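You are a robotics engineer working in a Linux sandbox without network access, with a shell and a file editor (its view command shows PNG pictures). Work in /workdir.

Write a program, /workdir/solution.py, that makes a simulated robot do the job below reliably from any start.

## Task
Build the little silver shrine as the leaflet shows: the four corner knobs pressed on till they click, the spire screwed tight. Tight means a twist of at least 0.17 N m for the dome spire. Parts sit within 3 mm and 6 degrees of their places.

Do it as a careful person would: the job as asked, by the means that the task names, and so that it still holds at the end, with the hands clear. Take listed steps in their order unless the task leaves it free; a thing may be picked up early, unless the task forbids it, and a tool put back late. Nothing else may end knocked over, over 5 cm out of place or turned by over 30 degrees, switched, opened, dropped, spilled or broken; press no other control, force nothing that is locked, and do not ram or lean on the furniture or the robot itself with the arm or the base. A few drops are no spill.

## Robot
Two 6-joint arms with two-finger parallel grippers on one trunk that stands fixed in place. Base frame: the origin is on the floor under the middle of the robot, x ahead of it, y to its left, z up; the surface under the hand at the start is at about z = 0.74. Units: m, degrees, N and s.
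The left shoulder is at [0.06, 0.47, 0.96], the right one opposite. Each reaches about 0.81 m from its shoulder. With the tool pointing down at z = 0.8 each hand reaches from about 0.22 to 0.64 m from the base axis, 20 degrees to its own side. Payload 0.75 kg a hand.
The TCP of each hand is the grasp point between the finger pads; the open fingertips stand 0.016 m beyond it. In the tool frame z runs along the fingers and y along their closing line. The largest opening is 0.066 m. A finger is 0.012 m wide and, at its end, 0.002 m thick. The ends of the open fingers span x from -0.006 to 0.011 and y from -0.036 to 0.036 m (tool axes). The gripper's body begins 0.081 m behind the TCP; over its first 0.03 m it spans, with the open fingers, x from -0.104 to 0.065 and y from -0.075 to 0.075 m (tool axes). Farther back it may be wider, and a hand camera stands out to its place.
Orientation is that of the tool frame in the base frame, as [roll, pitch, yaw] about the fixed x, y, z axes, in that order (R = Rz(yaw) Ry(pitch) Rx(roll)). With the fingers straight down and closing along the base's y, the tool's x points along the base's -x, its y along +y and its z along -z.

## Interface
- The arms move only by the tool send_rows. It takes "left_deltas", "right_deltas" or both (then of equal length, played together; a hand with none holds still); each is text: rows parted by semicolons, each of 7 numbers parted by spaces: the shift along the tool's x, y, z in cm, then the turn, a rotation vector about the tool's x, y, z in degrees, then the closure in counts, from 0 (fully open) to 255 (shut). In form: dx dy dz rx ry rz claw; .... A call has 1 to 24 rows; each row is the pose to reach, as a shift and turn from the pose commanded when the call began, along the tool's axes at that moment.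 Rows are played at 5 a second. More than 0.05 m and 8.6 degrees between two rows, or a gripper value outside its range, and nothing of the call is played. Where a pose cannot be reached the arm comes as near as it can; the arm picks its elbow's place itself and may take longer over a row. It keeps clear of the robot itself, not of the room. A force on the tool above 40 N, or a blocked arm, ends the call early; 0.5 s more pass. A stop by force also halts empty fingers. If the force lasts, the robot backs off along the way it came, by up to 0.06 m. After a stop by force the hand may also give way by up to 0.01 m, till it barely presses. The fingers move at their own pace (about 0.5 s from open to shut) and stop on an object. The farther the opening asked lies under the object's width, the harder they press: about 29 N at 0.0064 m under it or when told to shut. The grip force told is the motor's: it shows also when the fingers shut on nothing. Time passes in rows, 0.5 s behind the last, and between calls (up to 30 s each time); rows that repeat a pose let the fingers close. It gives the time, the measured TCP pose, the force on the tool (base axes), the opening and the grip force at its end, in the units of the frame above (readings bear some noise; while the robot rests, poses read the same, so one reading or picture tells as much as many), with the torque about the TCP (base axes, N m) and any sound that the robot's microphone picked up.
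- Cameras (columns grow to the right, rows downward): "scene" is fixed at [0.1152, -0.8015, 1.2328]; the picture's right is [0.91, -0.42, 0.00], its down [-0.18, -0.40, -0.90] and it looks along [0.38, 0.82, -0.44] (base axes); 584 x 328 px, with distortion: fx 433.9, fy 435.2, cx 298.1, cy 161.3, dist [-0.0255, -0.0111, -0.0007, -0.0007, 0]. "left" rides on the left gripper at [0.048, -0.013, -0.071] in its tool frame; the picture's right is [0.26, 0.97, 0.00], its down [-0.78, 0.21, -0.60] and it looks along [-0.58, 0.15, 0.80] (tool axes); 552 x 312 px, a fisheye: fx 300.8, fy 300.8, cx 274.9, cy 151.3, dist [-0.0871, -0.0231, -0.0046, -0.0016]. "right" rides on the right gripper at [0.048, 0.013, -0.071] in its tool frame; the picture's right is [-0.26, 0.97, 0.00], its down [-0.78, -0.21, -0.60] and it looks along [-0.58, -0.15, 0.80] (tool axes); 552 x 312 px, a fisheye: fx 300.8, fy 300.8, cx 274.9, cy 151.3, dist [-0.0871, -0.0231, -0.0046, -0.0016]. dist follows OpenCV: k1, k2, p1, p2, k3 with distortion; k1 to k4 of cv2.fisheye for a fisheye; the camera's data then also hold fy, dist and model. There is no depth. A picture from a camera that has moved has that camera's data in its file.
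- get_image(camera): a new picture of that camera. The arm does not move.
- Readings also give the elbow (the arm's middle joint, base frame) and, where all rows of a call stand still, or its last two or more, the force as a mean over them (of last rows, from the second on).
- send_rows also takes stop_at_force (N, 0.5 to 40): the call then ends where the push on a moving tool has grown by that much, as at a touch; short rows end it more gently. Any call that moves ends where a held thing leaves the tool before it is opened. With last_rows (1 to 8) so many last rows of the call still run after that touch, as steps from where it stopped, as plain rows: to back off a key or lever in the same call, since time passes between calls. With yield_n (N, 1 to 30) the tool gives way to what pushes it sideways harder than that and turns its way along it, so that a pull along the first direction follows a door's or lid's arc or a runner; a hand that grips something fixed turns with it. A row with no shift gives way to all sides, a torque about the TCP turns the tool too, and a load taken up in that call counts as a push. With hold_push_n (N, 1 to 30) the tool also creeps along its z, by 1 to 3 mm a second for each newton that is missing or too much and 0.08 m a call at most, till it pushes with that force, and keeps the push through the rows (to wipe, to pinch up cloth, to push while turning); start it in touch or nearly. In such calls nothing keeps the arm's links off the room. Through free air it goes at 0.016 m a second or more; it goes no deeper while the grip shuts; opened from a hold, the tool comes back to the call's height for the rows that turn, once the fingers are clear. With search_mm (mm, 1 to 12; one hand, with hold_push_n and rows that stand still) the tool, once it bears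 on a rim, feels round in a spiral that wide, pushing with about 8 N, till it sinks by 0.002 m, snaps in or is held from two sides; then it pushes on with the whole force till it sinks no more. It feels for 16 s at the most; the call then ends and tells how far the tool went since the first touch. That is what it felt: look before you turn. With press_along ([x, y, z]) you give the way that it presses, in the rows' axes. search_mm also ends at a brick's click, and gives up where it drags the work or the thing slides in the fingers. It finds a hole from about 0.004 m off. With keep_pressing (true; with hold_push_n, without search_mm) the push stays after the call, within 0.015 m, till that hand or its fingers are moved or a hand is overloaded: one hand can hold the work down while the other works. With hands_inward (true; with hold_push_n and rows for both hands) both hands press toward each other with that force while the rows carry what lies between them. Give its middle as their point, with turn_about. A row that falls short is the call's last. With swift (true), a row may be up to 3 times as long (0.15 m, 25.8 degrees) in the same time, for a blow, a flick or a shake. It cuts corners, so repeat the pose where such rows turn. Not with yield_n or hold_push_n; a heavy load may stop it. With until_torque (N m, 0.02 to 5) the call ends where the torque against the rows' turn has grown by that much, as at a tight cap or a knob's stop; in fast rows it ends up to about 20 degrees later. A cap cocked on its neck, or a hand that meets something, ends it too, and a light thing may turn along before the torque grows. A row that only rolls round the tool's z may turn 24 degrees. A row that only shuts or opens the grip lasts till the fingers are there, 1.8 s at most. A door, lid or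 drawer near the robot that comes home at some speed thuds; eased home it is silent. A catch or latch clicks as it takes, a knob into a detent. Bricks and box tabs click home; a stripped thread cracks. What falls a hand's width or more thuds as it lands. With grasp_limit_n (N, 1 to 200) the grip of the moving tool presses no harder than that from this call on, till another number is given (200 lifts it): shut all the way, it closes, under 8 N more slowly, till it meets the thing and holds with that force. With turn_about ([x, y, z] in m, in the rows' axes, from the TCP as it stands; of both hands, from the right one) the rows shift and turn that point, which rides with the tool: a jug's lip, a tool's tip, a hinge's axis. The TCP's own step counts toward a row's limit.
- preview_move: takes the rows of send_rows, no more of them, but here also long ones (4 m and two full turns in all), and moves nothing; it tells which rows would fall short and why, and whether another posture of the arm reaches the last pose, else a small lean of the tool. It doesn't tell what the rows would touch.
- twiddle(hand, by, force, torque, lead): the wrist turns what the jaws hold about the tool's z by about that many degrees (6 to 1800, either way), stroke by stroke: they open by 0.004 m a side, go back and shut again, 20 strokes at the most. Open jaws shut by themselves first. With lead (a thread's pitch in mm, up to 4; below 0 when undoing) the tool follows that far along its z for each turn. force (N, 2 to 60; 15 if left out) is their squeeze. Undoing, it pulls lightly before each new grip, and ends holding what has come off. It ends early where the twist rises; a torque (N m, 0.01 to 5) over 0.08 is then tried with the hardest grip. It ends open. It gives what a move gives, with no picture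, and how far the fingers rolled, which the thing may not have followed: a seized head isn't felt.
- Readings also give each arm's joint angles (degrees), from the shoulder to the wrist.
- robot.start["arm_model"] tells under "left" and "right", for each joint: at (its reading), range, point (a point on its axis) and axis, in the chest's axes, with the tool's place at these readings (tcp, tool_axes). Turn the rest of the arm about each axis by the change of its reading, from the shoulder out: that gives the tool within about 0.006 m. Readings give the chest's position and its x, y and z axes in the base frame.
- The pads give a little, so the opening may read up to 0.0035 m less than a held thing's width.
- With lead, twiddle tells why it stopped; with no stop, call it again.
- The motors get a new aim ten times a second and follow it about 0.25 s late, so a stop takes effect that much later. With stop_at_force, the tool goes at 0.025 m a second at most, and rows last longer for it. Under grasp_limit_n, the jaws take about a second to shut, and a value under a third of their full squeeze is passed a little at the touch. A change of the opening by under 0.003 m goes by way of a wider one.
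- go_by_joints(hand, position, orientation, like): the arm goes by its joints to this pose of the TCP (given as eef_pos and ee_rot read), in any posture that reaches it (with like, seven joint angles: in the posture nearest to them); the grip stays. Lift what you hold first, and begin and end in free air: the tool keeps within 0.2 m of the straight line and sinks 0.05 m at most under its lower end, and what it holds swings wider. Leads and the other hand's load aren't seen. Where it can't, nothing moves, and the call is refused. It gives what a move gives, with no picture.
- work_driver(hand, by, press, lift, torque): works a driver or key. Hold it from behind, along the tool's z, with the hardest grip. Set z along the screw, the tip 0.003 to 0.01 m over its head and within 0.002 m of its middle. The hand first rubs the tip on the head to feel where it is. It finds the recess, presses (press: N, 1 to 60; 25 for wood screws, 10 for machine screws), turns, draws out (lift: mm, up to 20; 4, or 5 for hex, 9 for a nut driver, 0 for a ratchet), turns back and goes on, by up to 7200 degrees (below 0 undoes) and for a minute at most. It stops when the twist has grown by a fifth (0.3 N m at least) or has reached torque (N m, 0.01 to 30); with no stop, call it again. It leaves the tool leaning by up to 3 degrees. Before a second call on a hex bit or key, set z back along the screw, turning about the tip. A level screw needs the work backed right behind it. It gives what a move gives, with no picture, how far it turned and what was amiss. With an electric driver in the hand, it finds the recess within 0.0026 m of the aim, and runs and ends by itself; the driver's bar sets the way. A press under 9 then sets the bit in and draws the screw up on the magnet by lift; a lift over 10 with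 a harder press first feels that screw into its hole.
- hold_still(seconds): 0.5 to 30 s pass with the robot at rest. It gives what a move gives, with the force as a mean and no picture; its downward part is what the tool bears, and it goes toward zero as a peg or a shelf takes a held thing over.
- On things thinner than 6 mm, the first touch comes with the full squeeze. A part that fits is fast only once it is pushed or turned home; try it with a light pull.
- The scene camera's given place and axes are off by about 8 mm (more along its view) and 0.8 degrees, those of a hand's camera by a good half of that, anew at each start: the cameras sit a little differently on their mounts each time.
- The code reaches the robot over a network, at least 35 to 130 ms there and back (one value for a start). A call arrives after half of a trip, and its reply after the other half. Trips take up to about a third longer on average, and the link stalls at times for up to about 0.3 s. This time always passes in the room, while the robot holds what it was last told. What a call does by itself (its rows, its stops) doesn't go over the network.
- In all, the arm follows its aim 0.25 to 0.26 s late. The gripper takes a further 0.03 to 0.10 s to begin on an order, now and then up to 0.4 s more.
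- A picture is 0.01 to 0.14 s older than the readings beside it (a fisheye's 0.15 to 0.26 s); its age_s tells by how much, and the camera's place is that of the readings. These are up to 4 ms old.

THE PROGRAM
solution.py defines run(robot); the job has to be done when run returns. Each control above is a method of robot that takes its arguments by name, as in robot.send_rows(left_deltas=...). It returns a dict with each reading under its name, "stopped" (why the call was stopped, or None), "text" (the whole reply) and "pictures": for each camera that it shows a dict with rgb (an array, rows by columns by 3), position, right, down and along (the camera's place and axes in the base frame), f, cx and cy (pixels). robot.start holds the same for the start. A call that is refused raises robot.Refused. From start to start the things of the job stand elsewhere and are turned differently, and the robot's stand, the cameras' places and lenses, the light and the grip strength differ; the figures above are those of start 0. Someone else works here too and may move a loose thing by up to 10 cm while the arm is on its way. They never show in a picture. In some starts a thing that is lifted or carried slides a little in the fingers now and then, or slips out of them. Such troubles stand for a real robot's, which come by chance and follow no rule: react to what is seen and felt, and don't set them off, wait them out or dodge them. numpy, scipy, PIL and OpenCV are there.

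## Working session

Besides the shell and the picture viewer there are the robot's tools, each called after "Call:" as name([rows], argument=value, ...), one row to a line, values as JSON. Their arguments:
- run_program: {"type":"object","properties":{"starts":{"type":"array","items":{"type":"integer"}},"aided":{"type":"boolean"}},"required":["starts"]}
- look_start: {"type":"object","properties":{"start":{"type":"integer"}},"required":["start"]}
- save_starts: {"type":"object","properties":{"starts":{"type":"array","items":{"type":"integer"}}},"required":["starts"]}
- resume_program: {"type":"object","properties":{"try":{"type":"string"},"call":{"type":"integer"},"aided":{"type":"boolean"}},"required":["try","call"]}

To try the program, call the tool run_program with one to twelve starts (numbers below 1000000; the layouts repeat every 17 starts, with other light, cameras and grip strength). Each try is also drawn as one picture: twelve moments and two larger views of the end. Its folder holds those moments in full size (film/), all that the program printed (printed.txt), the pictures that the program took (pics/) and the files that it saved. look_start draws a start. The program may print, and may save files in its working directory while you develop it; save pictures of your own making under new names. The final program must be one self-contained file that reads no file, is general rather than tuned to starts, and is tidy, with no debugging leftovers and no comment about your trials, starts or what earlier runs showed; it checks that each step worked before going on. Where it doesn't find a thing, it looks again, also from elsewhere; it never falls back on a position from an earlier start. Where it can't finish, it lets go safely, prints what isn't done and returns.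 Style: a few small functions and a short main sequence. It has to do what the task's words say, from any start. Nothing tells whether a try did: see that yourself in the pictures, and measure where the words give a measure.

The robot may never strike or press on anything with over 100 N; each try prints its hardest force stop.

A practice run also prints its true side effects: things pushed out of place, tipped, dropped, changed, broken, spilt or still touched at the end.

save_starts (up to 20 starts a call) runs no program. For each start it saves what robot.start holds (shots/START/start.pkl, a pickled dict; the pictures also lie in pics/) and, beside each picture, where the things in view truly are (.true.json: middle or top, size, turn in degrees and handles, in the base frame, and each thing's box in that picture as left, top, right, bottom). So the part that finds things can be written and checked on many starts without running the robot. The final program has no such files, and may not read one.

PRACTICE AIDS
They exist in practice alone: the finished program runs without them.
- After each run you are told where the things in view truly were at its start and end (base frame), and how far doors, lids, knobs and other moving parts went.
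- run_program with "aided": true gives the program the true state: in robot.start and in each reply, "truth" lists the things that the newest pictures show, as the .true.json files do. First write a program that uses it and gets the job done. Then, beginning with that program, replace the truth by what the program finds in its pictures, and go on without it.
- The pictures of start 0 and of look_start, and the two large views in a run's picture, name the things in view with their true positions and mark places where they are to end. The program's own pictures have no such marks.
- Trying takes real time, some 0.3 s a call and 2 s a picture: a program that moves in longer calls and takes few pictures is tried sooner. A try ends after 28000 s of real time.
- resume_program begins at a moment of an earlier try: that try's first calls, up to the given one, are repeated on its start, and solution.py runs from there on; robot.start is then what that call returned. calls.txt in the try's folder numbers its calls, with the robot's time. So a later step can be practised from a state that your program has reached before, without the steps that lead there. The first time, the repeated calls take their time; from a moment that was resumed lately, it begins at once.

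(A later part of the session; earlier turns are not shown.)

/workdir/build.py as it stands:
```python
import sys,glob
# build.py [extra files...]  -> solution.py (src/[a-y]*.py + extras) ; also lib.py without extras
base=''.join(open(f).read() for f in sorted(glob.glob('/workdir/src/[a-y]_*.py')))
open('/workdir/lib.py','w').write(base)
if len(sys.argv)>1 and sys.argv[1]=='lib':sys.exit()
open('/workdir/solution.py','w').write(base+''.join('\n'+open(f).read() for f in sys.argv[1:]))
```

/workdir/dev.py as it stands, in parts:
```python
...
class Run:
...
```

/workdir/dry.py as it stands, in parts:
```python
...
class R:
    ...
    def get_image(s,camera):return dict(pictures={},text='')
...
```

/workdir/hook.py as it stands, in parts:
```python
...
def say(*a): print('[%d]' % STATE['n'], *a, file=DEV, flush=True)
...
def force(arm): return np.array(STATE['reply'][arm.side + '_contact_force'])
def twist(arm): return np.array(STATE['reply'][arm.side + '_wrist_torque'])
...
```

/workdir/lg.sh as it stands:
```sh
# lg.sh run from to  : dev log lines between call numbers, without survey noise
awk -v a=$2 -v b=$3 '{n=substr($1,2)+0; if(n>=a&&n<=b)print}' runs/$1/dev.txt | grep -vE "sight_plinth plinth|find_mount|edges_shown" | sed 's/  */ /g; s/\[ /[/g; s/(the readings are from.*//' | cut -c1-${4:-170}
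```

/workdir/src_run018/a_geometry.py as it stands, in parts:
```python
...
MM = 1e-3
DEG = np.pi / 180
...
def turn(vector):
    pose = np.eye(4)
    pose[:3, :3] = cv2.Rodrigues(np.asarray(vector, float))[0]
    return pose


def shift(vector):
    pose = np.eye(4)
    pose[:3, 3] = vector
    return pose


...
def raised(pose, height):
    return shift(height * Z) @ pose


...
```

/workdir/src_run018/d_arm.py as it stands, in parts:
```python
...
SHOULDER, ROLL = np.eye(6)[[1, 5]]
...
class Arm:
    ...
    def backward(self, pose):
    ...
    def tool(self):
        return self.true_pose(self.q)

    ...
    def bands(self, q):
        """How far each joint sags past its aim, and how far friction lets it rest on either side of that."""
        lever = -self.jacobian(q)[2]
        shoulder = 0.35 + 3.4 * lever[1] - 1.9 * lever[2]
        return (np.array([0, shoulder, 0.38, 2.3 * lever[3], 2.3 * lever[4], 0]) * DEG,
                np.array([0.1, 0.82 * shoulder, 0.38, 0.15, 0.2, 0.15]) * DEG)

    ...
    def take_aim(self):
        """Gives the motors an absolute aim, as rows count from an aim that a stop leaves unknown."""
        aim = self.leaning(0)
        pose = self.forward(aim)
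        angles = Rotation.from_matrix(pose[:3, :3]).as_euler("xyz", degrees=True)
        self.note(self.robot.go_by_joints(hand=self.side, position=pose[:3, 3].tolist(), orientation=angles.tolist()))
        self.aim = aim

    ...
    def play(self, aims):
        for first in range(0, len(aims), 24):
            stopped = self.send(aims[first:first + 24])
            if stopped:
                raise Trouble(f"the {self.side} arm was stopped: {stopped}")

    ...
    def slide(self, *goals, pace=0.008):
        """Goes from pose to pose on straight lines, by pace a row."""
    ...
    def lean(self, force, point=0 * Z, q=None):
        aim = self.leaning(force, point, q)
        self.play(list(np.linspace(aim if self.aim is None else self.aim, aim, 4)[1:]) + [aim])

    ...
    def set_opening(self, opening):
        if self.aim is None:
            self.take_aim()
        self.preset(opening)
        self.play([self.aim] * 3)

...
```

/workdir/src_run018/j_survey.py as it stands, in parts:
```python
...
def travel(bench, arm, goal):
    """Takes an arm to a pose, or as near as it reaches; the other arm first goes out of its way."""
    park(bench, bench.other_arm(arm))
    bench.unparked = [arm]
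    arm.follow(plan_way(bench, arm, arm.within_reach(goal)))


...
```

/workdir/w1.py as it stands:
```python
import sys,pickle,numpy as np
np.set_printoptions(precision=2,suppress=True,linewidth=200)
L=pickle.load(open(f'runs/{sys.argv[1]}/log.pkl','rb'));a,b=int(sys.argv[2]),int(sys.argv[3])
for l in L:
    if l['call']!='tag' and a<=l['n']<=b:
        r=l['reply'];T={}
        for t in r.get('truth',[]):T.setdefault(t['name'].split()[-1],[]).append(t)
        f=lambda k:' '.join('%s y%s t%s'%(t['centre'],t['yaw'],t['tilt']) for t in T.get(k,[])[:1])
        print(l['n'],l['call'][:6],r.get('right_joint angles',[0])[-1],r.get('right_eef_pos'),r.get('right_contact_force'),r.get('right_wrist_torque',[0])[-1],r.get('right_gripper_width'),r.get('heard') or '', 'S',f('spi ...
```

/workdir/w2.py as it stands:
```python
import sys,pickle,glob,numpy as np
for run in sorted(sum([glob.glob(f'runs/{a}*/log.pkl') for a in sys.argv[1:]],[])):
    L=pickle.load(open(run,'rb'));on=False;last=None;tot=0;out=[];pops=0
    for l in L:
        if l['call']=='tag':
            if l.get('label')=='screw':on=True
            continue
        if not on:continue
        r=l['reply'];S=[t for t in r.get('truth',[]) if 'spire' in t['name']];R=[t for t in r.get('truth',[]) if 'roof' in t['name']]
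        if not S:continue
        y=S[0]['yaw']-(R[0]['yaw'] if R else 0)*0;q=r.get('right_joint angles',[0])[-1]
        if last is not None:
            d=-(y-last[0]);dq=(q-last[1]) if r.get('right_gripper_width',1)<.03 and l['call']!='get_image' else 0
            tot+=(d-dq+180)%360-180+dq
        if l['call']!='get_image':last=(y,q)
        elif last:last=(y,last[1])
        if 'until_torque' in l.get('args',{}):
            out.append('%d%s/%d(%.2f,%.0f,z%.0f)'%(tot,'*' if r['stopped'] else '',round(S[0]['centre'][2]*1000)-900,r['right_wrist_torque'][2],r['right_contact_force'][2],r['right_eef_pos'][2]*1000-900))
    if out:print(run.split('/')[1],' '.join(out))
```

```bash
cd /workdir && cat q3.py; export OMP_NUM_THREADS=1; python3 q3.py 018_start34 761 783 1 | cut -c1-220; python3 q3.py 018_start35 735 751 1 | cut -c1-220
```

```text
from dev import *
import sys
def rd(a,r):
    p=shift(r[a.side+'_eef_pos']);p[:3,:3]=Rotation.from_euler('xyz',r[a.side+'_ee_rot'],degrees=True).as_matrix();return a.backward(p)
R=Run(sys.argv[1]);a=R.arms['right'];aim=None;n0,n1=int(sys.argv[2]),int(sys.argv[3]);full=len(sys.argv)>4;t=0
c=[l for l in R.L if l['call']=='tag' and 'state' in l]
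if R.L[1].get('n',1)>1 and c and c[0]['state']['arms'][0][5] is not None:aim=a.forward(np.array(c[0]['state']['arms'][0][5]))
np.set_printoptions(precision=1)
S=lambda v:' '.join('%.1f'%x for x in v)
for l in R.L:
    if l['call']=='go_by_joints' and l['args']['hand']=='right':
        aim=shift(l['args']['position']);aim[:3,:3]=Rotation.from_euler('xyz',l['args']['orientation'],degrees=True).as_matrix();Q=[a.backward(aim)]
    elif l['call']=='send_rows' and 'right_deltas' in l['args']:
        rows=np.array([[float(x) for x in t.split()] for t in l['args']['right_deltas'].split(';')])
        A=[aim@shift(r[:3]/100)@turn(r[3:6]*DEG) for r in rows];Q=[a.backward(x) for x in A];aim=A[-1]
    else:continue
    r=l['reply']
    if n0<=l['n']<=n1:
        if full:
            for q in Q[:12]:print('        aim',S(q/DEG))
        print(l['n'],len(Q),'q',S(rd(a,r)/DEG),'| lag',S((rd(a,r)-Q[-1])/DEG),'|',S(a.true_pose(rd(a,r))[:3,3]/MM),'| F',S(r['right_contact_force']),'w%.1f'%(r['right_gripper_width']*1000),str(r['stopped'] or '')[:17],r.get('heard') or '')
        aim 41.8 14.4 84.6 1.0 79.1 68.4
        aim 41.8 14.4 84.6 1.0 79.1 48.9
        aim 41.8 14.4 84.6 1.0 79.1 29.3
        aim 41.8 14.4 84.6 1.0 79.1 9.8
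        aim 41.8 14.4 84.6 1.0 79.1 -9.8
        aim 41.8 14.4 84.6 1.0 79.1 -29.3
        aim 41.8 14.4 84.6 1.0 79.1 -48.9
        aim 41.8 14.4 84.6 1.0 79.1 -68.4
        aim 41.8 14.4 84.6 1.0 79.1 -88.0
761 9 q 41.5 15.7 85.0 1.2 79.2 -87.5 | lag -0.3 1.3 0.4 0.2 0.0 0.5 | 384.0 -178.9 978.2 | F -0.5 -0.1 -2.6 w41.3  
        aim 41.8 14.4 84.6 1.0 79.1 -88.0
762 1 q 41.5 15.7 85.0 1.2 79.2 -87.9 | lag -0.3 1.3 0.4 0.2 0.1 0.1 | 384.0 -178.9 978.3 | F -2.1 -0.8 -3.1 w41.3  
        aim 42.1 13.3 85.3 0.8 78.8 -88.2
        aim 41.8 15.6 86.1 1.0 77.7 -88.0
        aim 41.8 15.9 86.9 1.0 76.6 -88.0
        aim 41.8 15.9 86.9 1.0 76.6 -88.0
        aim 41.8 15.9 86.9 1.0 76.6 -88.0
        aim 41.8 14.8 86.5 1.0 76.8 -88.0
764 6 q 41.6 16.1 87.0 1.0 76.9 -88.1 | lag -0.3 1.2 0.5 -0.0 0.0 -0.1 | 383.5 -179.4 965.4 | F -1.7 -1.2 -3.0 w41.3  
        aim 42.1 14.8 86.1 1.0 76.9 -88.1
        aim 42.1 14.8 86.1 1.0 76.9 -88.1
765 2 q 41.6 16.0 86.9 1.0 76.8 -88.3 | lag -0.5 1.3 0.9 -0.0 -0.1 -0.2 | 383.6 -179.1 965.7 | F -3.5 -3.3 -2.8 w41.3  
        aim 42.3 14.7 86.6 1.0 76.8 -88.3
        aim 42.3 14.7 86.6 1.0 76.8 -88.3
766 2 q 42.0 16.1 86.8 1.0 77.0 -88.4 | lag -0.4 1.3 0.3 0.0 0.2 -0.1 | 381.8 -177.2 966.0 | F 0.8 0.1 -1.0 w41.3  
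        aim 41.8 14.8 86.4 1.0 77.0 -88.4
        aim 41.8 14.8 86.4 1.0 77.0 -88.4
767 2 q 41.6 16.0 86.8 1.0 76.9 -88.6 | lag -0.1 1.2 0.4 -0.0 -0.1 -0.2 | 383.5 -179.0 966.3 | F -2.1 -1.8 -2.2 w41.3  
        aim 42.0 14.7 86.5 1.0 76.9 -88.6
        aim 42.0 14.7 86.5 1.0 76.9 -88.6
768 2 q 41.6 16.0 86.8 1.0 77.1 -88.6 | lag -0.3 1.3 0.4 0.0 0.1 0.0 | 383.2 -179.2 966.5 | F -2.1 -3.7 -2.7 w41.3  
        aim 42.2 14.7 85.9 1.0 77.1 -88.6
        aim 42.2 14.7 85.9 1.0 77.1 -88.6
769 2 q 41.7 16.1 86.7 1.0 77.2 -88.8 | lag -0.5 1.3 0.7 -0.0 0.1 -0.2 | 383.4 -178.8 966.8 | F -3.5 -3.3 -3.1 w41.3  
        aim 41.7 16.2 86.3 1.0 77.2 -88.8
        aim 41.7 16.2 86.3 1.0 77.2 -88.8
770 2 q 41.5 16.4 86.6 1.1 77.1 -89.0 | lag -0.1 0.2 0.3 0.1 -0.0 -0.2 | 383.9 -179.0 964.3 | F -5.3 -3.5 -1.4 w41.3  
        aim 41.7 16.5 86.3 1.0 77.2 -88.8
        aim 41.7 16.5 86.3 1.0 77.2 -88.8
771 2 q 41.6 16.5 86.6 1.1 77.1 -89.0 | lag -0.1 -0.0 0.3 0.1 -0.0 -0.2 | 383.7 -178.8 963.6 | F -1.0 -1.1 2.4 w41.3  
        aim 41.7 16.5 86.3 1.0 77.2 -88.8
        aim 41.7 16.5 86.3 1.0 77.2 -88.8
        aim 41.7 16.5 86.3 1.0 77.2 -88.8
772 3 q 41.6 16.5 86.7 1.1 77.1 -89.0 | lag -0.1 -0.0 0.4 0.1 -0.1 -0.2 | 383.7 -178.9 963.3 | F -2.3 -1.5 2.9 w41.3  
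        aim 41.6 16.9 86.3 1.1 77.1 -89.0
        aim 41.6 16.9 86.3 1.1 77.1 -89.0
773 2 q 41.5 16.9 86.7 1.1 77.0 -89.0 | lag -0.0 0.1 0.4 0.0 -0.1 -0.1 | 383.9 -179.2 959.6 | F -2.0 -2.1 1.4 w41.3  
        aim 41.6 17.3 86.3 1.1 77.1 -89.0
        aim 41.6 17.3 86.3 1.1 77.1 -89.0
774 2 q 41.5 17.5 86.7 1.2 77.1 -89.1 | lag -0.1 0.2 0.3 0.0 -0.0 -0.1 | 384.1 -179.3 956.2 | F -3.1 -1.5 0.9 w41.3  
        aim 41.5 16.9 86.3 1.1 77.1 -89.0
        aim 41.5 16.5 86.3 1.1 77.1 -89.1
        aim 41.5 16.2 86.3 1.2 77.1 -89.1
        aim 41.5 16.2 86.3 1.2 77.1 -89.1
775 4 q 41.4 17.4 86.7 1.2 77.2 -89.1 | lag -0.1 1.2 0.5 -0.0 0.1 -0.1 | 383.9 -180.1 956.3 | F -4.7 -3.9 -2.9 w41.3  
        aim 41.5 16.2 86.3 1.2 77.1 -89.1
        aim 41.5 16.2 86.3 1.2 77.1 -89.1
        aim 41.5 16.2 86.3 1.2 77.1 -89.1
776 3 q 41.3 17.4 86.7 1.4 77.2 -89.4 | lag -0.2 1.2 0.4 0.2 0.1 -0.3 | 384.1 -180.1 956.4 | F 1.1 0.7 -0.5 w23.7  
        aim 41.4 16.6 86.3 1.2 77.1 -89.2
        aim 41.4 17.0 86.4 1.3 77.1 -89.3
        aim 41.3 17.4 86.5 1.4 77.2 -89.4
        aim 41.3 17.4 86.5 1.4 77.2 -89.4
777 4 q 41.3 17.4 86.7 1.4 77.2 -89.4 | lag -0.0 -0.0 0.2 0.0 -0.0 -0.0 | 384.2 -180.2 956.3 | F -2.5 -2.4 4.6 w23.7  
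        aim 41.3 17.4 86.5 1.4 77.2 -81.7
        aim 41.3 17.4 86.5 1.4 77.2 -74.0
        aim 41.3 17.4 86.5 1.4 77.2 -66.3
        aim 41.3 17.4 86.5 1.4 77.2 -58.6
        aim 41.3 17.4 86.5 1.4 77.2 -50.8
        aim 41.3 17.4 86.5 1.4 77.2 -43.1
        aim 41.3 17.4 86.5 1.4 77.2 -35.4
        aim 41.3 17.4 86.5 1.4 77.2 -27.7
        aim 41.3 17.4 86.5 1.4 77.2 -20.0
        aim 41.3 17.4 86.5 1.4 77.2 -12.3
        aim 41.3 17.4 86.5 1.4 77.2 -4.6
        aim 41.3 17.4 86.5 1.4 77.2 3.2
778 23 q 41.5 17.5 86.6 2.0 77.4 87.1 | lag 0.1 0.1 0.1 0.6 0.2 -0.9 | 381.8 -177.8 956.4 | F -2.9 1.2 3.9 w23.6  
        aim 41.3 17.0 86.4 1.4 77.2 87.7
        aim 41.3 16.6 86.4 1.4 77.2 87.4
        aim 41.3 16.2 86.3 1.4 77.2 87.1
        aim 41.3 16.2 86.3 1.4 77.2 87.1
779 4 q 41.5 17.5 86.6 1.9 77.3 87.3 | lag 0.2 1.3 0.3 0.5 0.1 0.3 | 382.0 -177.7 956.4 | F -0.5 2.0 0.1 w23.6  
        aim 41.3 16.2 86.3 1.4 77.2 87.1
        aim 41.3 16.2 86.3 1.4 77.2 87.1
        aim 41.3 16.2 86.3 1.4 77.2 87.1
780 3 q 41.3 17.5 86.6 1.8 77.3 87.1 | lag -0.1 1.3 0.3 0.4 0.1 0.0 | 383.5 -179.4 956.4 | F 3.7 3.6 0.7 w40.7  
        aim 41.3 16.2 86.3 1.4 77.2 67.6
        aim 41.3 16.2 86.3 1.4 77.2 48.2
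        aim 41.3 16.2 86.3 1.4 77.2 28.7
        aim 41.3 16.2 86.3 1.4 77.2 9.3
        aim 41.3 16.2 86.3 1.4 77.2 -10.2
        aim 41.3 16.2 86.3 1.4 77.2 -29.6
        aim 41.3 16.2 86.3 1.4 77.2 -49.1
        aim 41.3 16.2 86.3 1.4 77.2 -68.5
        aim 41.3 16.2 86.3 1.4 77.2 -88.0
781 9 q 41.2 17.5 86.6 1.4 77.3 -87.6 | lag -0.2 1.3 0.3 0.0 0.1 0.4 | 385.0 -180.8 956.4 | F 1.2 2.1 0.8 w40.7  
        aim 41.3 16.2 86.3 1.4 77.2 -88.0
782 1 q 41.1 17.5 86.6 1.6 77.3 -88.2 | lag -0.2 1.3 0.3 0.2 0.1 -0.2 | 384.7 -180.5 956.4 | F 1.4 1.0 -0.4 w40.7  
        aim 41.3 16.2 86.3 1.4 77.2 -88.0
        aim 41.3 16.2 86.3 1.4 77.2 -88.0
        aim 41.3 16.2 86.3 1.4 77.2 -88.0
783 3 q 41.1 17.5 86.5 1.6 77.3 -88.2 | lag -0.2 1.3 0.2 0.2 0.1 -0.2 | 384.8 -180.5 956.6 | F -1.5 -1.2 -0.2 w23.1  
        aim 34.6 11.6 90.7 -0.4 78.8 -88.4
        aim 34.9 11.8 91.5 -0.5 77.7 -88.0
        aim 34.9 12.1 92.3 -0.5 76.7 -88.0
        aim 34.9 12.1 92.3 -0.5 76.7 -88.0
        aim 34.9 12.1 92.3 -0.5 76.7 -88.0
        aim 34.9 11.1 91.9 -0.5 76.9 -88.0
736 6 q 35.0 12.3 91.8 -0.7 77.3 -87.6 | lag 0.1 1.1 -0.1 -0.1 0.4 0.4 | 401.2 -231.8 968.5 | F 2.9 1.9 0.3 w40.7  
        aim 34.8 11.0 92.0 -0.7 77.2 -87.6
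        aim 34.8 11.0 92.0 -0.7 77.2 -87.6
737 2 q 35.1 12.3 92.2 -0.8 77.4 -87.1 | lag 0.3 1.3 0.2 -0.2 0.1 0.5 | 399.5 -233.2 966.4 | F 5.8 3.9 0.7 w40.7  
        aim 35.1 11.1 91.1 -0.8 77.4 -87.1
        aim 35.1 11.1 91.1 -0.8 77.4 -87.1
738 2 q 35.3 12.2 91.8 -0.9 77.3 -86.9 | lag 0.2 1.1 0.7 -0.0 -0.1 0.2 | 400.2 -230.7 968.6 | F -1.2 -1.9 -4.2 w40.7  
        aim 34.8 11.0 91.5 -0.9 77.3 -86.9
        aim 34.8 11.0 91.5 -0.9 77.3 -86.9
739 2 q 35.2 12.2 91.8 -0.8 77.3 -86.7 | lag 0.4 1.2 0.3 0.0 0.1 0.2 | 400.6 -231.5 969.0 | F 3.0 2.5 -0.3 w40.7  
        aim 34.7 11.0 91.4 -0.9 77.3 -86.7
        aim 34.7 11.0 91.4 -0.9 77.3 -86.7
740 2 q 35.0 12.2 91.8 -0.8 77.3 -86.7 | lag 0.4 1.2 0.3 0.0 0.0 0.1 | 401.3 -232.2 968.9 | F 2.5 2.4 -0.5 w40.7  
        aim 35.0 11.0 91.9 -0.8 77.3 -86.7
        aim 35.0 11.0 91.9 -0.8 77.3 -86.7
741 2 q 35.1 12.2 91.9 -0.9 77.4 -86.2 | lag 0.0 1.2 0.0 -0.1 0.0 0.5 | 400.7 -232.6 968.5 | F 4.7 2.2 0.4 w40.7  
        aim 35.1 12.4 91.5 -0.9 77.4 -86.2
        aim 35.1 12.4 91.5 -0.9 77.4 -86.2
742 2 q 35.2 12.2 91.9 -1.0 77.4 -86.0 | lag 0.1 -0.2 0.4 -0.1 0.0 0.2 | 400.3 -232.4 968.1 | F -3.4 -3.1 -0.5 w40.7  
        aim 35.1 12.9 91.5 -0.9 77.4 -86.2
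        aim 35.1 12.9 91.5 -0.9 77.4 -86.2
743 2 q 35.2 12.6 91.9 -1.0 77.4 -85.9 | lag 0.1 -0.3 0.4 -0.1 0.0 0.3 | 400.3 -232.4 965.2 | F -1.9 -1.0 0.8 w40.7  
        aim 35.1 12.9 91.5 -0.9 77.4 -86.2
        aim 35.1 12.9 91.5 -0.9 77.4 -86.2
        aim 35.1 12.9 91.5 -0.9 77.4 -86.2
744 3 q 35.2 12.6 92.0 -1.0 77.4 -85.9 | lag 0.1 -0.3 0.5 -0.1 -0.0 0.3 | 400.2 -232.4 965.0 | F -1.0 -0.9 0.6 w40.7  
        aim 35.2 13.2 91.6 -1.0 77.4 -85.9
        aim 35.2 13.2 91.6 -1.0 77.4 -85.9
745 2 q 35.2 13.0 91.9 -1.1 77.5 -85.8 | lag 0.1 -0.2 0.3 -0.1 0.1 0.1 | 400.1 -232.2 962.6 | F -1.0 -1.0 2.8 w40.7  
        aim 35.2 13.6 91.6 -1.0 77.4 -85.9
        aim 35.2 13.6 91.6 -1.0 77.4 -85.9
746 2 q 35.2 13.5 92.0 -1.0 77.4 -85.8 | lag 0.0 -0.0 0.4 -0.0 0.0 0.1 | 400.1 -232.3 958.6 | F -0.8 -1.3 1.4 w40.7  
        aim 35.2 13.9 91.6 -1.0 77.4 -85.9
        aim 35.2 13.9 91.6 -1.0 77.4 -85.9
747 2 q 35.2 13.9 91.9 -1.0 77.5 -85.8 | lag 0.1 0.0 0.3 0.0 0.2 0.1 | 399.8 -232.2 956.0 | F -4.8 -1.7 -0.2 w40.7  
        aim 35.2 13.5 91.6 -1.0 77.4 -85.8
        aim 35.2 13.1 91.5 -1.0 77.5 -85.8
        aim 35.2 12.7 91.5 -1.0 77.6 -85.8
        aim 35.2 12.7 91.5 -1.0 77.6 -85.8
748 4 q 35.4 13.9 91.9 -1.0 77.5 -85.7 | lag 0.2 1.2 0.4 0.0 -0.1 0.1 | 398.8 -231.1 955.8 | F 0.1 0.1 -1.6 w40.7  
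        aim 35.2 12.7 91.5 -1.0 77.6 -85.8
        aim 35.2 12.7 91.5 -1.0 77.6 -85.8
        aim 35.2 12.7 91.5 -1.0 77.6 -85.8
749 3 q 35.4 14.0 91.9 -1.0 77.6 -85.5 | lag 0.2 1.2 0.3 0.0 0.0 0.3 | 399.0 -231.0 956.0 | F 2.3 0.8 0.0 w24.0  
        aim 35.3 13.1 91.6 -1.0 77.6 -85.7
        aim 35.4 13.6 91.6 -1.0 77.6 -85.6
        aim 35.4 14.0 91.6 -1.0 77.6 -85.5
        aim 35.4 14.0 91.6 -1.0 77.6 -85.5
750 4 q 35.5 14.0 91.8 -1.1 77.6 -85.3 | lag 0.1 0.0 0.2 -0.1 0.0 0.2 | 398.9 -230.6 955.9 | F -2.8 -2.2 0.5 w24.0  
        aim 35.4 14.0 91.6 -1.0 77.6 -77.6
        aim 35.4 14.0 91.6 -1.0 77.6 -69.7
        aim 35.4 14.0 91.6 -1.0 77.6 -61.9
        aim 35.4 14.0 91.6 -1.0 77.6 -54.0
        aim 35.4 14.0 91.6 -1.0 77.6 -46.1
        aim 35.4 14.0 91.6 -1.0 77.6 -38.2
        aim 35.4 14.0 91.6 -1.0 77.6 -30.3
        aim 35.4 14.0 91.6 -1.0 77.6 -22.4
        aim 35.4 14.0 91.6 -1.0 77.6 -14.5
        aim 35.4 14.0 91.6 -1.0 77.6 -6.6
        aim 35.4 14.0 91.6 -1.0 77.6 1.2
        aim 35.4 14.0 91.6 -1.0 77.6 9.1
751 22 q 35.4 14.1 91.7 -1.4 77.6 87.7 | lag -0.0 0.2 0.1 -0.4 0.0 -0.3 | 400.4 -232.0 955.3 | F 3.0 -1.4 5.9 w24.0  pop, pop
```

```bash
cd /workdir && cat > w3.py <<'E'
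from dev import *
import sys
def rd(a,r):
    p=shift(r[a.side+'_eef_pos']);p[:3,:3]=Rotation.from_euler('xyz',r[a.side+'_ee_rot'],degrees=True).as_matrix();return a.backward(p)
for run in sys.argv[1:]:
  R=Run(run);a=R.arms['right'];aim=None;D=[];print(run,'sync at',[l['n'] for l in R.L if l['call']=='go_by_joints' and l['args']['hand']=='right'])
  for l in R.L:
    if l['call']=='go_by_joints' and l['args']['hand']=='right':
        aim=shift(l['args']['position']);aim[:3,:3]=Rotation.from_euler('xyz',l['args']['orientation'],degrees=True).as_matrix()
    elif l['call']=='send_rows' and 'right_deltas' in l['args']:
        r=np.array([float(x) for x in l['args']['right_deltas'].split(';')[-1].split()]);aim=aim@shift(r[:3]/100)@turn(r[3:6]*DEG)
        q=rd(a,l['reply']);D.append(np.r_[l['n'],(q-a.backward(aim)-a.bands(q)[0])/DEG])
  D=np.array(D)
  for j in (0,2,3,4,5):print('  j%d'%j,' '.join('%5.2f'%np.median(D[(D[:,0]>=n)&(D[:,0]<n+50),1+j]) for n in range(0,int(D[-1,0])-20,50)))
E
export OMP_NUM_THREADS=1; python3 w3.py 018_start34 018_start35 018_start42 018_start47 018_start44 2>&1 | grep -v Warn
```

```text
018_start34 sync at [3, 835, 843]
  j0  0.00 -0.01 -0.00 -0.01 -0.01 -0.04 -0.07 -0.06 -0.08 -0.10 -0.14 -0.15 -0.21 -0.17 -0.16 -0.12 -0.14 -0.01
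  j2 -0.02 -0.07 -0.04 -0.02 -0.07 -0.02 -0.05 -0.11 -0.03 -0.08 -0.07 -0.06 -0.06  0.03 -0.13 -0.05 -0.07 -0.02
  j3  0.00 -0.01  0.00  0.00  0.00  0.02  0.04  0.01  0.02  0.05  0.10  0.02  0.07  0.12  0.13  0.13  0.06 -0.01
  j4 -0.01  0.06  0.05  0.10  0.12  0.03  0.12  0.11  0.06  0.08  0.06  0.10  0.11  0.04  0.12 -0.00 -0.01 -0.03
  j5 -0.04 -0.04 -0.03  0.01 -0.04 -0.04 -0.08 -0.11 -0.12 -0.12 -0.19 -0.21 -0.26 -0.25 -0.24 -0.10 -0.01  0.01
018_start35 sync at [3, 808, 816]
  j0 -0.03 -0.01 -0.00 -0.04 -0.00 -0.01  0.04  0.07  0.00  0.06  0.03  0.01  0.02  0.05  0.13  0.18  0.04 -0.01
  j2 -0.05 -0.12  0.02 -0.03 -0.10 -0.06 -0.02 -0.01 -0.09  0.07 -0.00  0.04 -0.14 -0.08 -0.04 -0.16 -0.07 -0.09
  j3 -0.02 -0.00  0.02 -0.02 -0.01 -0.00 -0.00 -0.01  0.01  0.01  0.00  0.01 -0.01 -0.09 -0.01 -0.10 -0.03 -0.06
  j4 -0.06 -0.10 -0.04  0.04  0.01 -0.01 -0.02 -0.01  0.01  0.00  0.00 -0.06  0.05  0.15  0.10  0.10  0.08  0.04
  j5 -0.04 -0.00 -0.01 -0.01 -0.00 -0.01  0.04  0.09  0.01  0.05  0.03  0.06  0.04  0.21  0.16  0.24  0.02  0.00
018_start42 sync at [3, 746, 761]
  j0 -0.03  0.00  0.01 -0.01 -0.00  0.00 -0.05 -0.01 -0.03 -0.03 -0.02 -0.00 -0.02  0.01 -0.01  0.00
  j2  0.12  0.09  0.02 -0.02 -0.00 -0.01  0.05  0.07 -0.08  0.07  0.23  0.30 -0.19  0.02 -0.00 -0.07
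  j3 -0.03 -0.03  0.00  0.03 -0.00  0.01  0.01  0.04 -0.02  0.03  0.01  0.01 -0.05  0.01  0.01 -0.04
  j4 -0.05 -0.06 -0.02 -0.06 -0.08 -0.03 -0.08 -0.11 -0.01 -0.13 -0.12 -0.11  0.16 -0.13  0.03  0.07
  j5 -0.00  0.03 -0.01 -0.05 -0.00 -0.01 -0.07 -0.01 -0.04 -0.07 -0.05 -0.03  0.04  0.01  0.15  0.01
018_start47 sync at [3, 764, 772]
  j0 -0.01 -0.00  0.02  0.01  0.02  0.00  0.01 -0.00  0.00 -0.01  0.00  0.00 -0.00 -0.08 -0.09 -0.04  0.01
  j2 -0.12  0.00  0.02 -0.04 -0.15 -0.05 -0.07 -0.08 -0.24 -0.13 -0.11 -0.08 -0.09 -0.09 -0.32 -0.25 -0.01
  j3 -0.03 -0.06  0.00 -0.02 -0.03  0.00 -0.05 -0.01 -0.02 -0.00 -0.01 -0.00 -0.03 -0.07 -0.06 -0.00 -0.01
  j4  0.04 -0.03 -0.05  0.05  0.07  0.01  0.06  0.04  0.15  0.09  0.07  0.07 -0.01  0.01  0.08  0.08 -0.02
  j5 -0.09  0.02 -0.03  0.07  0.02 -0.01  0.02  0.03  0.01 -0.01  0.04  0.01  0.02 -0.02  0.08 -0.01  0.02
018_start44 sync at [3, 726, 734]
  j0  0.01 -0.01  0.00 -0.01 -0.01 -0.01 -0.00  0.03 -0.00 -0.01 -0.03 -0.02 -0.02 -0.02 -0.01
  j2  0.01  0.05 -0.01  0.01  0.01  0.04  0.02  0.10  0.14  0.01  0.07  0.16  0.09  0.26  0.29
  j3 -0.05  0.01  0.04  0.01  0.01  0.00  0.01 -0.12 -0.01  0.01 -0.01 -0.03 -0.00 -0.10 -0.00
  j4 -0.03 -0.10 -0.03 -0.06 -0.08 -0.12 -0.19 -0.21 -0.17 -0.09 -0.11 -0.19 -0.19 -0.27 -0.22
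  j5  0.02 -0.07 -0.04  0.00 -0.01  0.00 -0.00  0.18 -0.03 -0.01 -0.02  0.01 -0.04  0.10  0.08
```

```bash
cd /workdir
python3 mkres.py 018_start34 831 && cat > x_e.py <<'E'
def experiment(b):
    arm = b.arms[0]; arm.robot.get_image(camera='right')
    def yaw(k):
        return [(t['yaw'], t['tilt'], t['centre'][2]) for t in STATE['reply'].get('truth', []) if k in t['name']][:1]
    t = STATE['t']; arm.take_aim(); say('sync took', STATE['t'] - t, STATE['reply']['text'][-300:])
    arm.slide(raised(arm.tool, 0.002)); arm.lean(0)
    arm.set_opening(0); arm.lean(6)
    for k in range(60):
        arm.play([arm.aim + 1.5 * DEG * ROLL] * 3)
        say('step', k, 'q5 %.1f lag %.2f' % (arm.q[5] / DEG, (arm.aim - arm.q)[5] / DEG), 'tz', twist(arm)[2], 'Fz', force(arm)[2], 'z %.1f' % (arm.tool[2, 3] / MM), 'w %.1f' % (arm.opening / MM), yaw('spire'), yaw('roof'), yaw('plinth'), STATE['reply'].get('heard'))
E
python3 build.py hook.py x_res.py x_e.py
```

```text
checkpoint screw 756 {'right': 97, 'left': 0}
```

Call:
resume_program(try="018_start34", call=831, aided=true)

```text
start 34: the program ran to its end; ended at 1368 s after 67 calls; force stops 0; side effects: shrine roof is still touched; picture: runs/019_start34/film.png
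truly, at the start (base frame, m): shrine plinth middle [0.388, -0.174, 0.771], turned 116.0 degrees; lotus seat middle [0.438, 0.074, 0.762], turned -141.0 degrees; arched panel middle [0.565, -0.29, 0.796], turned -90.0 degrees; side railing middle [0.58, -0.385, 0.775], turned -90.0 degrees; side railing middle [0.59, -0.035, 0.775], turned -90.0 degrees; shrine pillar middle [0.375, -0.29, 0.81], turned -90.0 degrees; shrine pillar middle [0.375, -0.35, 0.81], turned -90.0 degrees; shrine pillar middle [0.445, -0.29, 0.81], turned -90.0 degrees; shrine pillar middle [0.445, -0.35, 0.81], turned -90.0 degrees; shrine roof middle [0.577, 0.077, 0.787], turned -91.0 degrees; fluted dome middle [0.314, 0.109, 0.771], turned -149.0 degrees; corner knob middle [0.477, -0.357, 0.765], turned -80.0 degrees; corner knob middle [0.411, -0.315, 0.765], turned -46.0 degrees; corner knob middle [0.439, -0.383, 0.765], turned 126.0 degrees; corner knob middle [0.596, -0.282, 0.765], turned -18.0 degrees; dome spire middle [0.443, -0.042, 0.777], turned -155.0 degrees
truly, at the end (base frame, m): shrine plinth middle [0.388, -0.174, 0.771], turned 116.0 degrees; lotus seat middle [0.384, -0.176, 0.786], turned -40.0 degrees; arched panel middle [0.352, -0.193, 0.819], turned -64.0 degrees; side railing middle [0.358, -0.132, 0.799], turned -154.0 degrees; side railing middle [0.402, -0.223, 0.799], turned 26.0 degrees; shrine pillar middle [0.396, -0.117, 0.834], turned 125.0 degrees; shrine pillar middle [0.37, -0.234, 0.834], turned -38.0 degrees; shrine pillar middle [0.329, -0.149, 0.834], turned -174.0 degrees; shrine pillar middle [0.437, -0.202, 0.834], turned 12.0 degrees; shrine roof middle [0.385, -0.172, 0.912], turned -64.0 degrees; fluted dome middle [0.561, -0.013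, 0.773], turned 108.0 degrees; corner knob middle [0.399, -0.115, 0.896], turned -125.0 degrees; corner knob middle [0.373, -0.232, 0.896], turned 152.0 degrees; corner knob middle [0.44, -0.2, 0.896], turned -155.0 degrees; corner knob middle [0.332, -0.147, 0.896], turned -23.0 degrees; dome spire middle [0.42, -0.165, 0.899], turned 110.0 degrees
```

```bash
cd /workdir && head -8 runs/019_start34/dev.txt | cut -c1-330; tail -3 runs/019_start34/dev.txt | cut -c1-200; ls runs/019_start34; head -5 runs/019_start34/calls.txt | cut -c1-150; sed -n '828,834p' runs/018_start34/calls.txt | cut -c1-150
```

```text
[834] sync took 0.900000000000091 .2]
right_wrist_torque: [-0.04, 0.16, 0.01]
right_gripper_width: 0.0415
right_grasp_force: 0.1
right_joint angles: [41.0, 17.5, 0.0, 86.7, 1.2, 77.2, -88.2]
right_elbow: [0.1709, -0.373, 1.2261]
chest position: [0.0001, -0.0001, 0.9599]
chest axes: [[1.0, 0.0, 0.0], [0.0, 1.0, 0.0], [0.0, 0.0, 1.0]]
[897] step 58 q5 0.1 lag 0.20 tz 0.01 Fz 5.5 z 946.6 w 0.0 [(110.0, 130, 0.899)] [(-64.0, 0, 0.911)] [(116.0, 0, 0.771)] None
[898] step 59 q5 1.8 lag 0.04 tz 0.01 Fz 3.1 z 946.5 w 0.0 [(110.0, 130, 0.899)] [(-64.0, 0, 0.912)] [(116.0, 0, 0.771)] None
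[898] END t=1368
calls.txt
dev.txt
film
film.png
log.pkl
p0833_right.png
pics
printed.txt
solution.py
1 0.9 s go_by_joints
2 4.9 s send_rows
3 5.8 s go_by_joints
4 9.4 s send_rows
5 9.5 s get_image
828 1312.8 s send_rows
829 1314.9 s send_rows
830 1317.3 s send_rows
831 1318.1 s send_rows
832 1319.6 s send_rows
833 1321.0 s send_rows
834 1323.2 s send_rows
```

View /workdir/runs/019_start34/film.png

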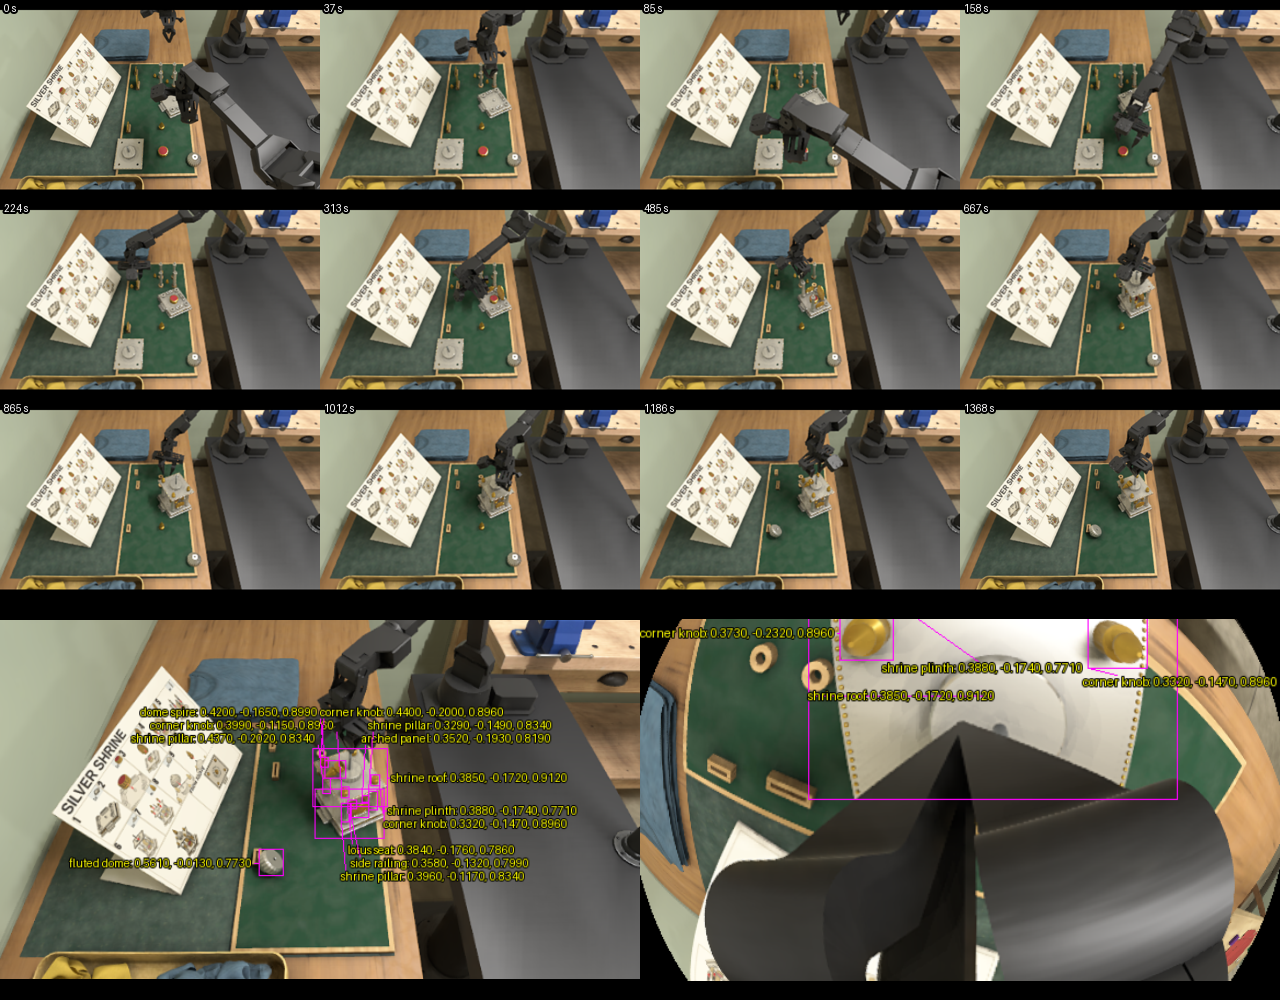

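```bash
cd /workdir; bash lg.sh 018_start34 490 506 150 | grep -v fit_from; echo; bash lg.sh 018_start34 589 606 150; echo; bash lg.sh 018_start42 488 500 150| grep -v fit_from; echo; bash lg.sh 018_start43 758 775 150; export OMP_NUM_THREADS=1; python3 q3.py 018_start43 760 774 | cut -c1-200
```

```text
[490] held at [0.74 -0.15 14.12] open 14.7
[490] see_base roof 0.58 0.40 [-0.37 1.55 0.62 -0.09 0.33 0.49]
[490] see_base roof 0.58 0.40 [-0.31 0.04 0.66 -0.08 0.22 0.43]
[492] held at [0.94 -0.09 13.87] open 14.7
[492] see_base roof 0.54 0.40 [0.05 0.09 0.05 -0.07 0.05 -0.28]
[492] see_base roof 0.54 0.40 [0.09 0.09 0.07 -0.17 0.19 -0.3 ]
[492] start [0.83 -0.65 21.31] [0.4 -0.19 0.12] [-5.5 -3.3 -2.7]
[494] line_up [1. 1.02 22.7 ] [0.53 -0.34 0.41] [0.6 0.6 -1.6]
[499] dip [-0.25 -1.16 6.86] [-0.63 1.44 0.33] [-6.8 -3.8 0.7]
[501] feel_down [-0.08 -0.76 2.44] [-0.62 1.44 0.44] [-0.4 2. 3.6]
[502] # send_rows None ['heard: snap']
[502] lean [-0.72 -0.47 -0.37] [-0.61 1.73 0.55] [-6. -2.3 2.8]
[502] sink True
[503] # send_rows None ['heard: pop']
[506] see_base roof 0.61 0.59 [-0.36 0.09 -0.02 -0.01 0.31 0.07]
[506] see_base roof 0.61 0.59 [-0.35 0.08 -0.02 -0.01 0.31 0.07]
[506] see_built corner knob 1.00 0.62 [-0.2 -0.52 -0.57 0.11 -0.17 -0.05]
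[506] seated [0.436, -0.203, 0.895] TRUE [0.434, -0.205, 0.895] y-164.0 t0 TRUE [0.388, -0.174, 0.771] y116.0 t0
[506] == corner knob right onto roof from [598. -280. 752.] to [327. -152. 882.] cost 6.4 skew 0 lean 8/8 t=801 cpu 1

[589] see_base roof 0.66 0.45 [-0.38 -1.67 1.15 -0.13 -0.75 -0.81]
[589] see_base roof 0.70 0.45 [-0.41 0.24 0.35 -0.31 -0.26 -0.23]
[589] see_built corner knob 1.00 1.00 [-0.26 -0.12 -0.79 0.39 -0.23 -0.03]
[589] seated [0.369, -0.236, 0.896] TRUE [0.368, -0.237, 0.895] y130.0 t0 TRUE [0.388, -0.174, 0.771] y116.0 t0
[589] == regrip corner knob
[591] see_base roof 0.94 0.29 [-0.35 -0.3 -0.95 -0.14 -0.15 0.44]
[591] see_built corner knob 0.99 0.64 [-0.15 -0.54 -0.45 -0.13 -0.13 -0.01]
[604] # send_rows None ['heard: pop, pop, snap']
[604] shut 14.6 [2.22 -4.23 1.16 -0.43 1.24 0.78] [1.7 2.8 -0.8]

[488] held at [3.49 -0.31 13.61] open 14.2
[488] see_base roof 0.61 0.17 [-0.03 0.15 0.26 0. -0.02 0.15]
[488] see_base roof 0.64 0.18 [0.29 0.05 0.52 0. -0.02 0.26]
[488] start [-0.68 -0.6 18.81] [0.11 0.25 -0.34] [-2.3 -3.3 -1. ]
[489] line_up [1.31 1.01 21.59] [0.43 -0.25 -0.57] [-3.8 -3.5 -0.9]
[494] dip [-1.15 -1.77 5.29] [-1.09 1.22 -0.67] [-6.5 -5.9 0.1]
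[496] feel_down [-1.31 -2.79 1.81] [-1.1 1.08 -0.74] [1.1 0.5 3.8]
[497] # send_rows None ['heard: snap']
[497] lean [-2.75 -3.08 -0.99] [-1.29 1.43 -0.75] [0.1 0.4 4.1]
[497] sink True
[498] # send_rows None ['heard: pop']

[758] == regrip corner knob
[761] see_base roof 0.59 0.29 [6.38 -0.4 -1.48 0.12 -0.07 -0.17]
[761] see_base roof 0.59 0.19 [0.6 -0.82 -2.18 -0.14 -0.38 0.42]
[761] see_built corner knob 1.00 0.65 [1.09 1.46 -0.9 -0.24 0.14 -0.08]
[770] shut 14.8 [-1.26 -0.39 -4.97 -0.12 0.5 0.01] [13.7 11.6 3.7]
[774] # send_rows None ['heard: pop, pop']
[775] == regrip corner knob
760 12 q 43.1 47.6 41.4 3.5 84.8 165.5 | lag 0.1 1.8 1.3 -0.1 -0.8 -0.1 | 480.0 -54.4 925.7 | F 11.2 10.7 2.1 w32.1  
762 6 q 43.2 48.8 41.4 3.1 83.5 166.9 | lag -0.2 1.8 0.3 0.2 0.0 -0.1 | 482.6 -52.2 913.2 | F -4.4 -3.9 -2.1 w32.1  
763 2 q 43.3 49.0 40.6 3.0 83.8 167.1 | lag -0.1 1.9 0.1 -0.1 0.4 0.2 | 482.8 -50.3 915.8 | F -4.6 -4.7 -2.1 w32.1  
764 2 q 43.3 48.7 41.5 3.0 83.4 167.0 | lag 0.0 1.5 0.5 -0.0 -0.3 -0.1 | 481.8 -51.2 913.8 | F 7.9 7.9 2.0 w32.1  
765 2 q 43.4 48.7 41.5 3.0 83.3 167.0 | lag 0.0 0.1 0.3 0.0 -0.0 0.0 | 482.0 -50.8 913.7 | F 2.5 2.4 3.7 w32.1  
766 2 q 43.3 48.8 42.6 3.0 82.5 167.0 | lag -0.0 -0.0 1.5 0.0 -0.9 0.0 | 481.2 -51.8 906.6 | F -6.2 -5.9 0.4 w32.1  
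767 3 q 43.3 48.8 42.6 3.0 82.5 167.0 | lag -0.0 -0.0 1.5 0.0 -0.9 0.0 | 481.2 -51.8 906.5 | F -6.1 -4.5 -0.4 w32.1  
768 2 q 43.3 48.9 43.2 3.2 82.1 167.0 | lag 0.0 -0.1 0.9 0.1 -0.3 -0.0 | 480.2 -51.9 903.1 | F 3.6 3.2 4.0 w32.1  
769 4 q 43.3 49.1 43.3 3.1 82.0 166.9 | lag -0.0 1.9 0.5 -0.1 -0.1 -0.0 | 480.2 -52.3 900.3 | F 11.2 9.5 1.5 w32.1  
770 3 q 43.3 49.0 43.5 3.2 81.8 166.9 | lag -0.0 1.9 0.7 -0.0 -0.3 -0.0 | 480.3 -52.2 900.1 | F 13.7 11.6 3.7 w14.8  
771 4 q 43.3 48.7 44.2 3.1 81.1 167.0 | lag -0.1 -1.3 0.3 -0.0 -0.9 0.1 | 481.0 -52.9 899.3 | F 10.9 10.0 18.8 w14.8  
772 4 q 43.3 48.5 44.8 3.1 80.7 167.0 | lag -0.0 -2.0 -0.1 0.1 -0.9 -0.0 | 480.5 -53.4 898.3 | F 11.4 10.1 23.0 w14.7  
773 4 q 43.2 48.6 44.6 3.2 80.8 167.0 | lag -0.0 1.9 0.2 0.1 0.2 -0.0 | 480.6 -53.1 898.3 | F 8.8 10.5 2.8 w14.7  
774 3 q 42.9 48.4 44.9 3.1 80.4 167.0 | lag -0.3 1.7 0.4 -0.0 -0.2 -0.0 | 483.5 -55.2 898.8 | F 9.9 6.6 5.0 w31.4  pop, pop
```

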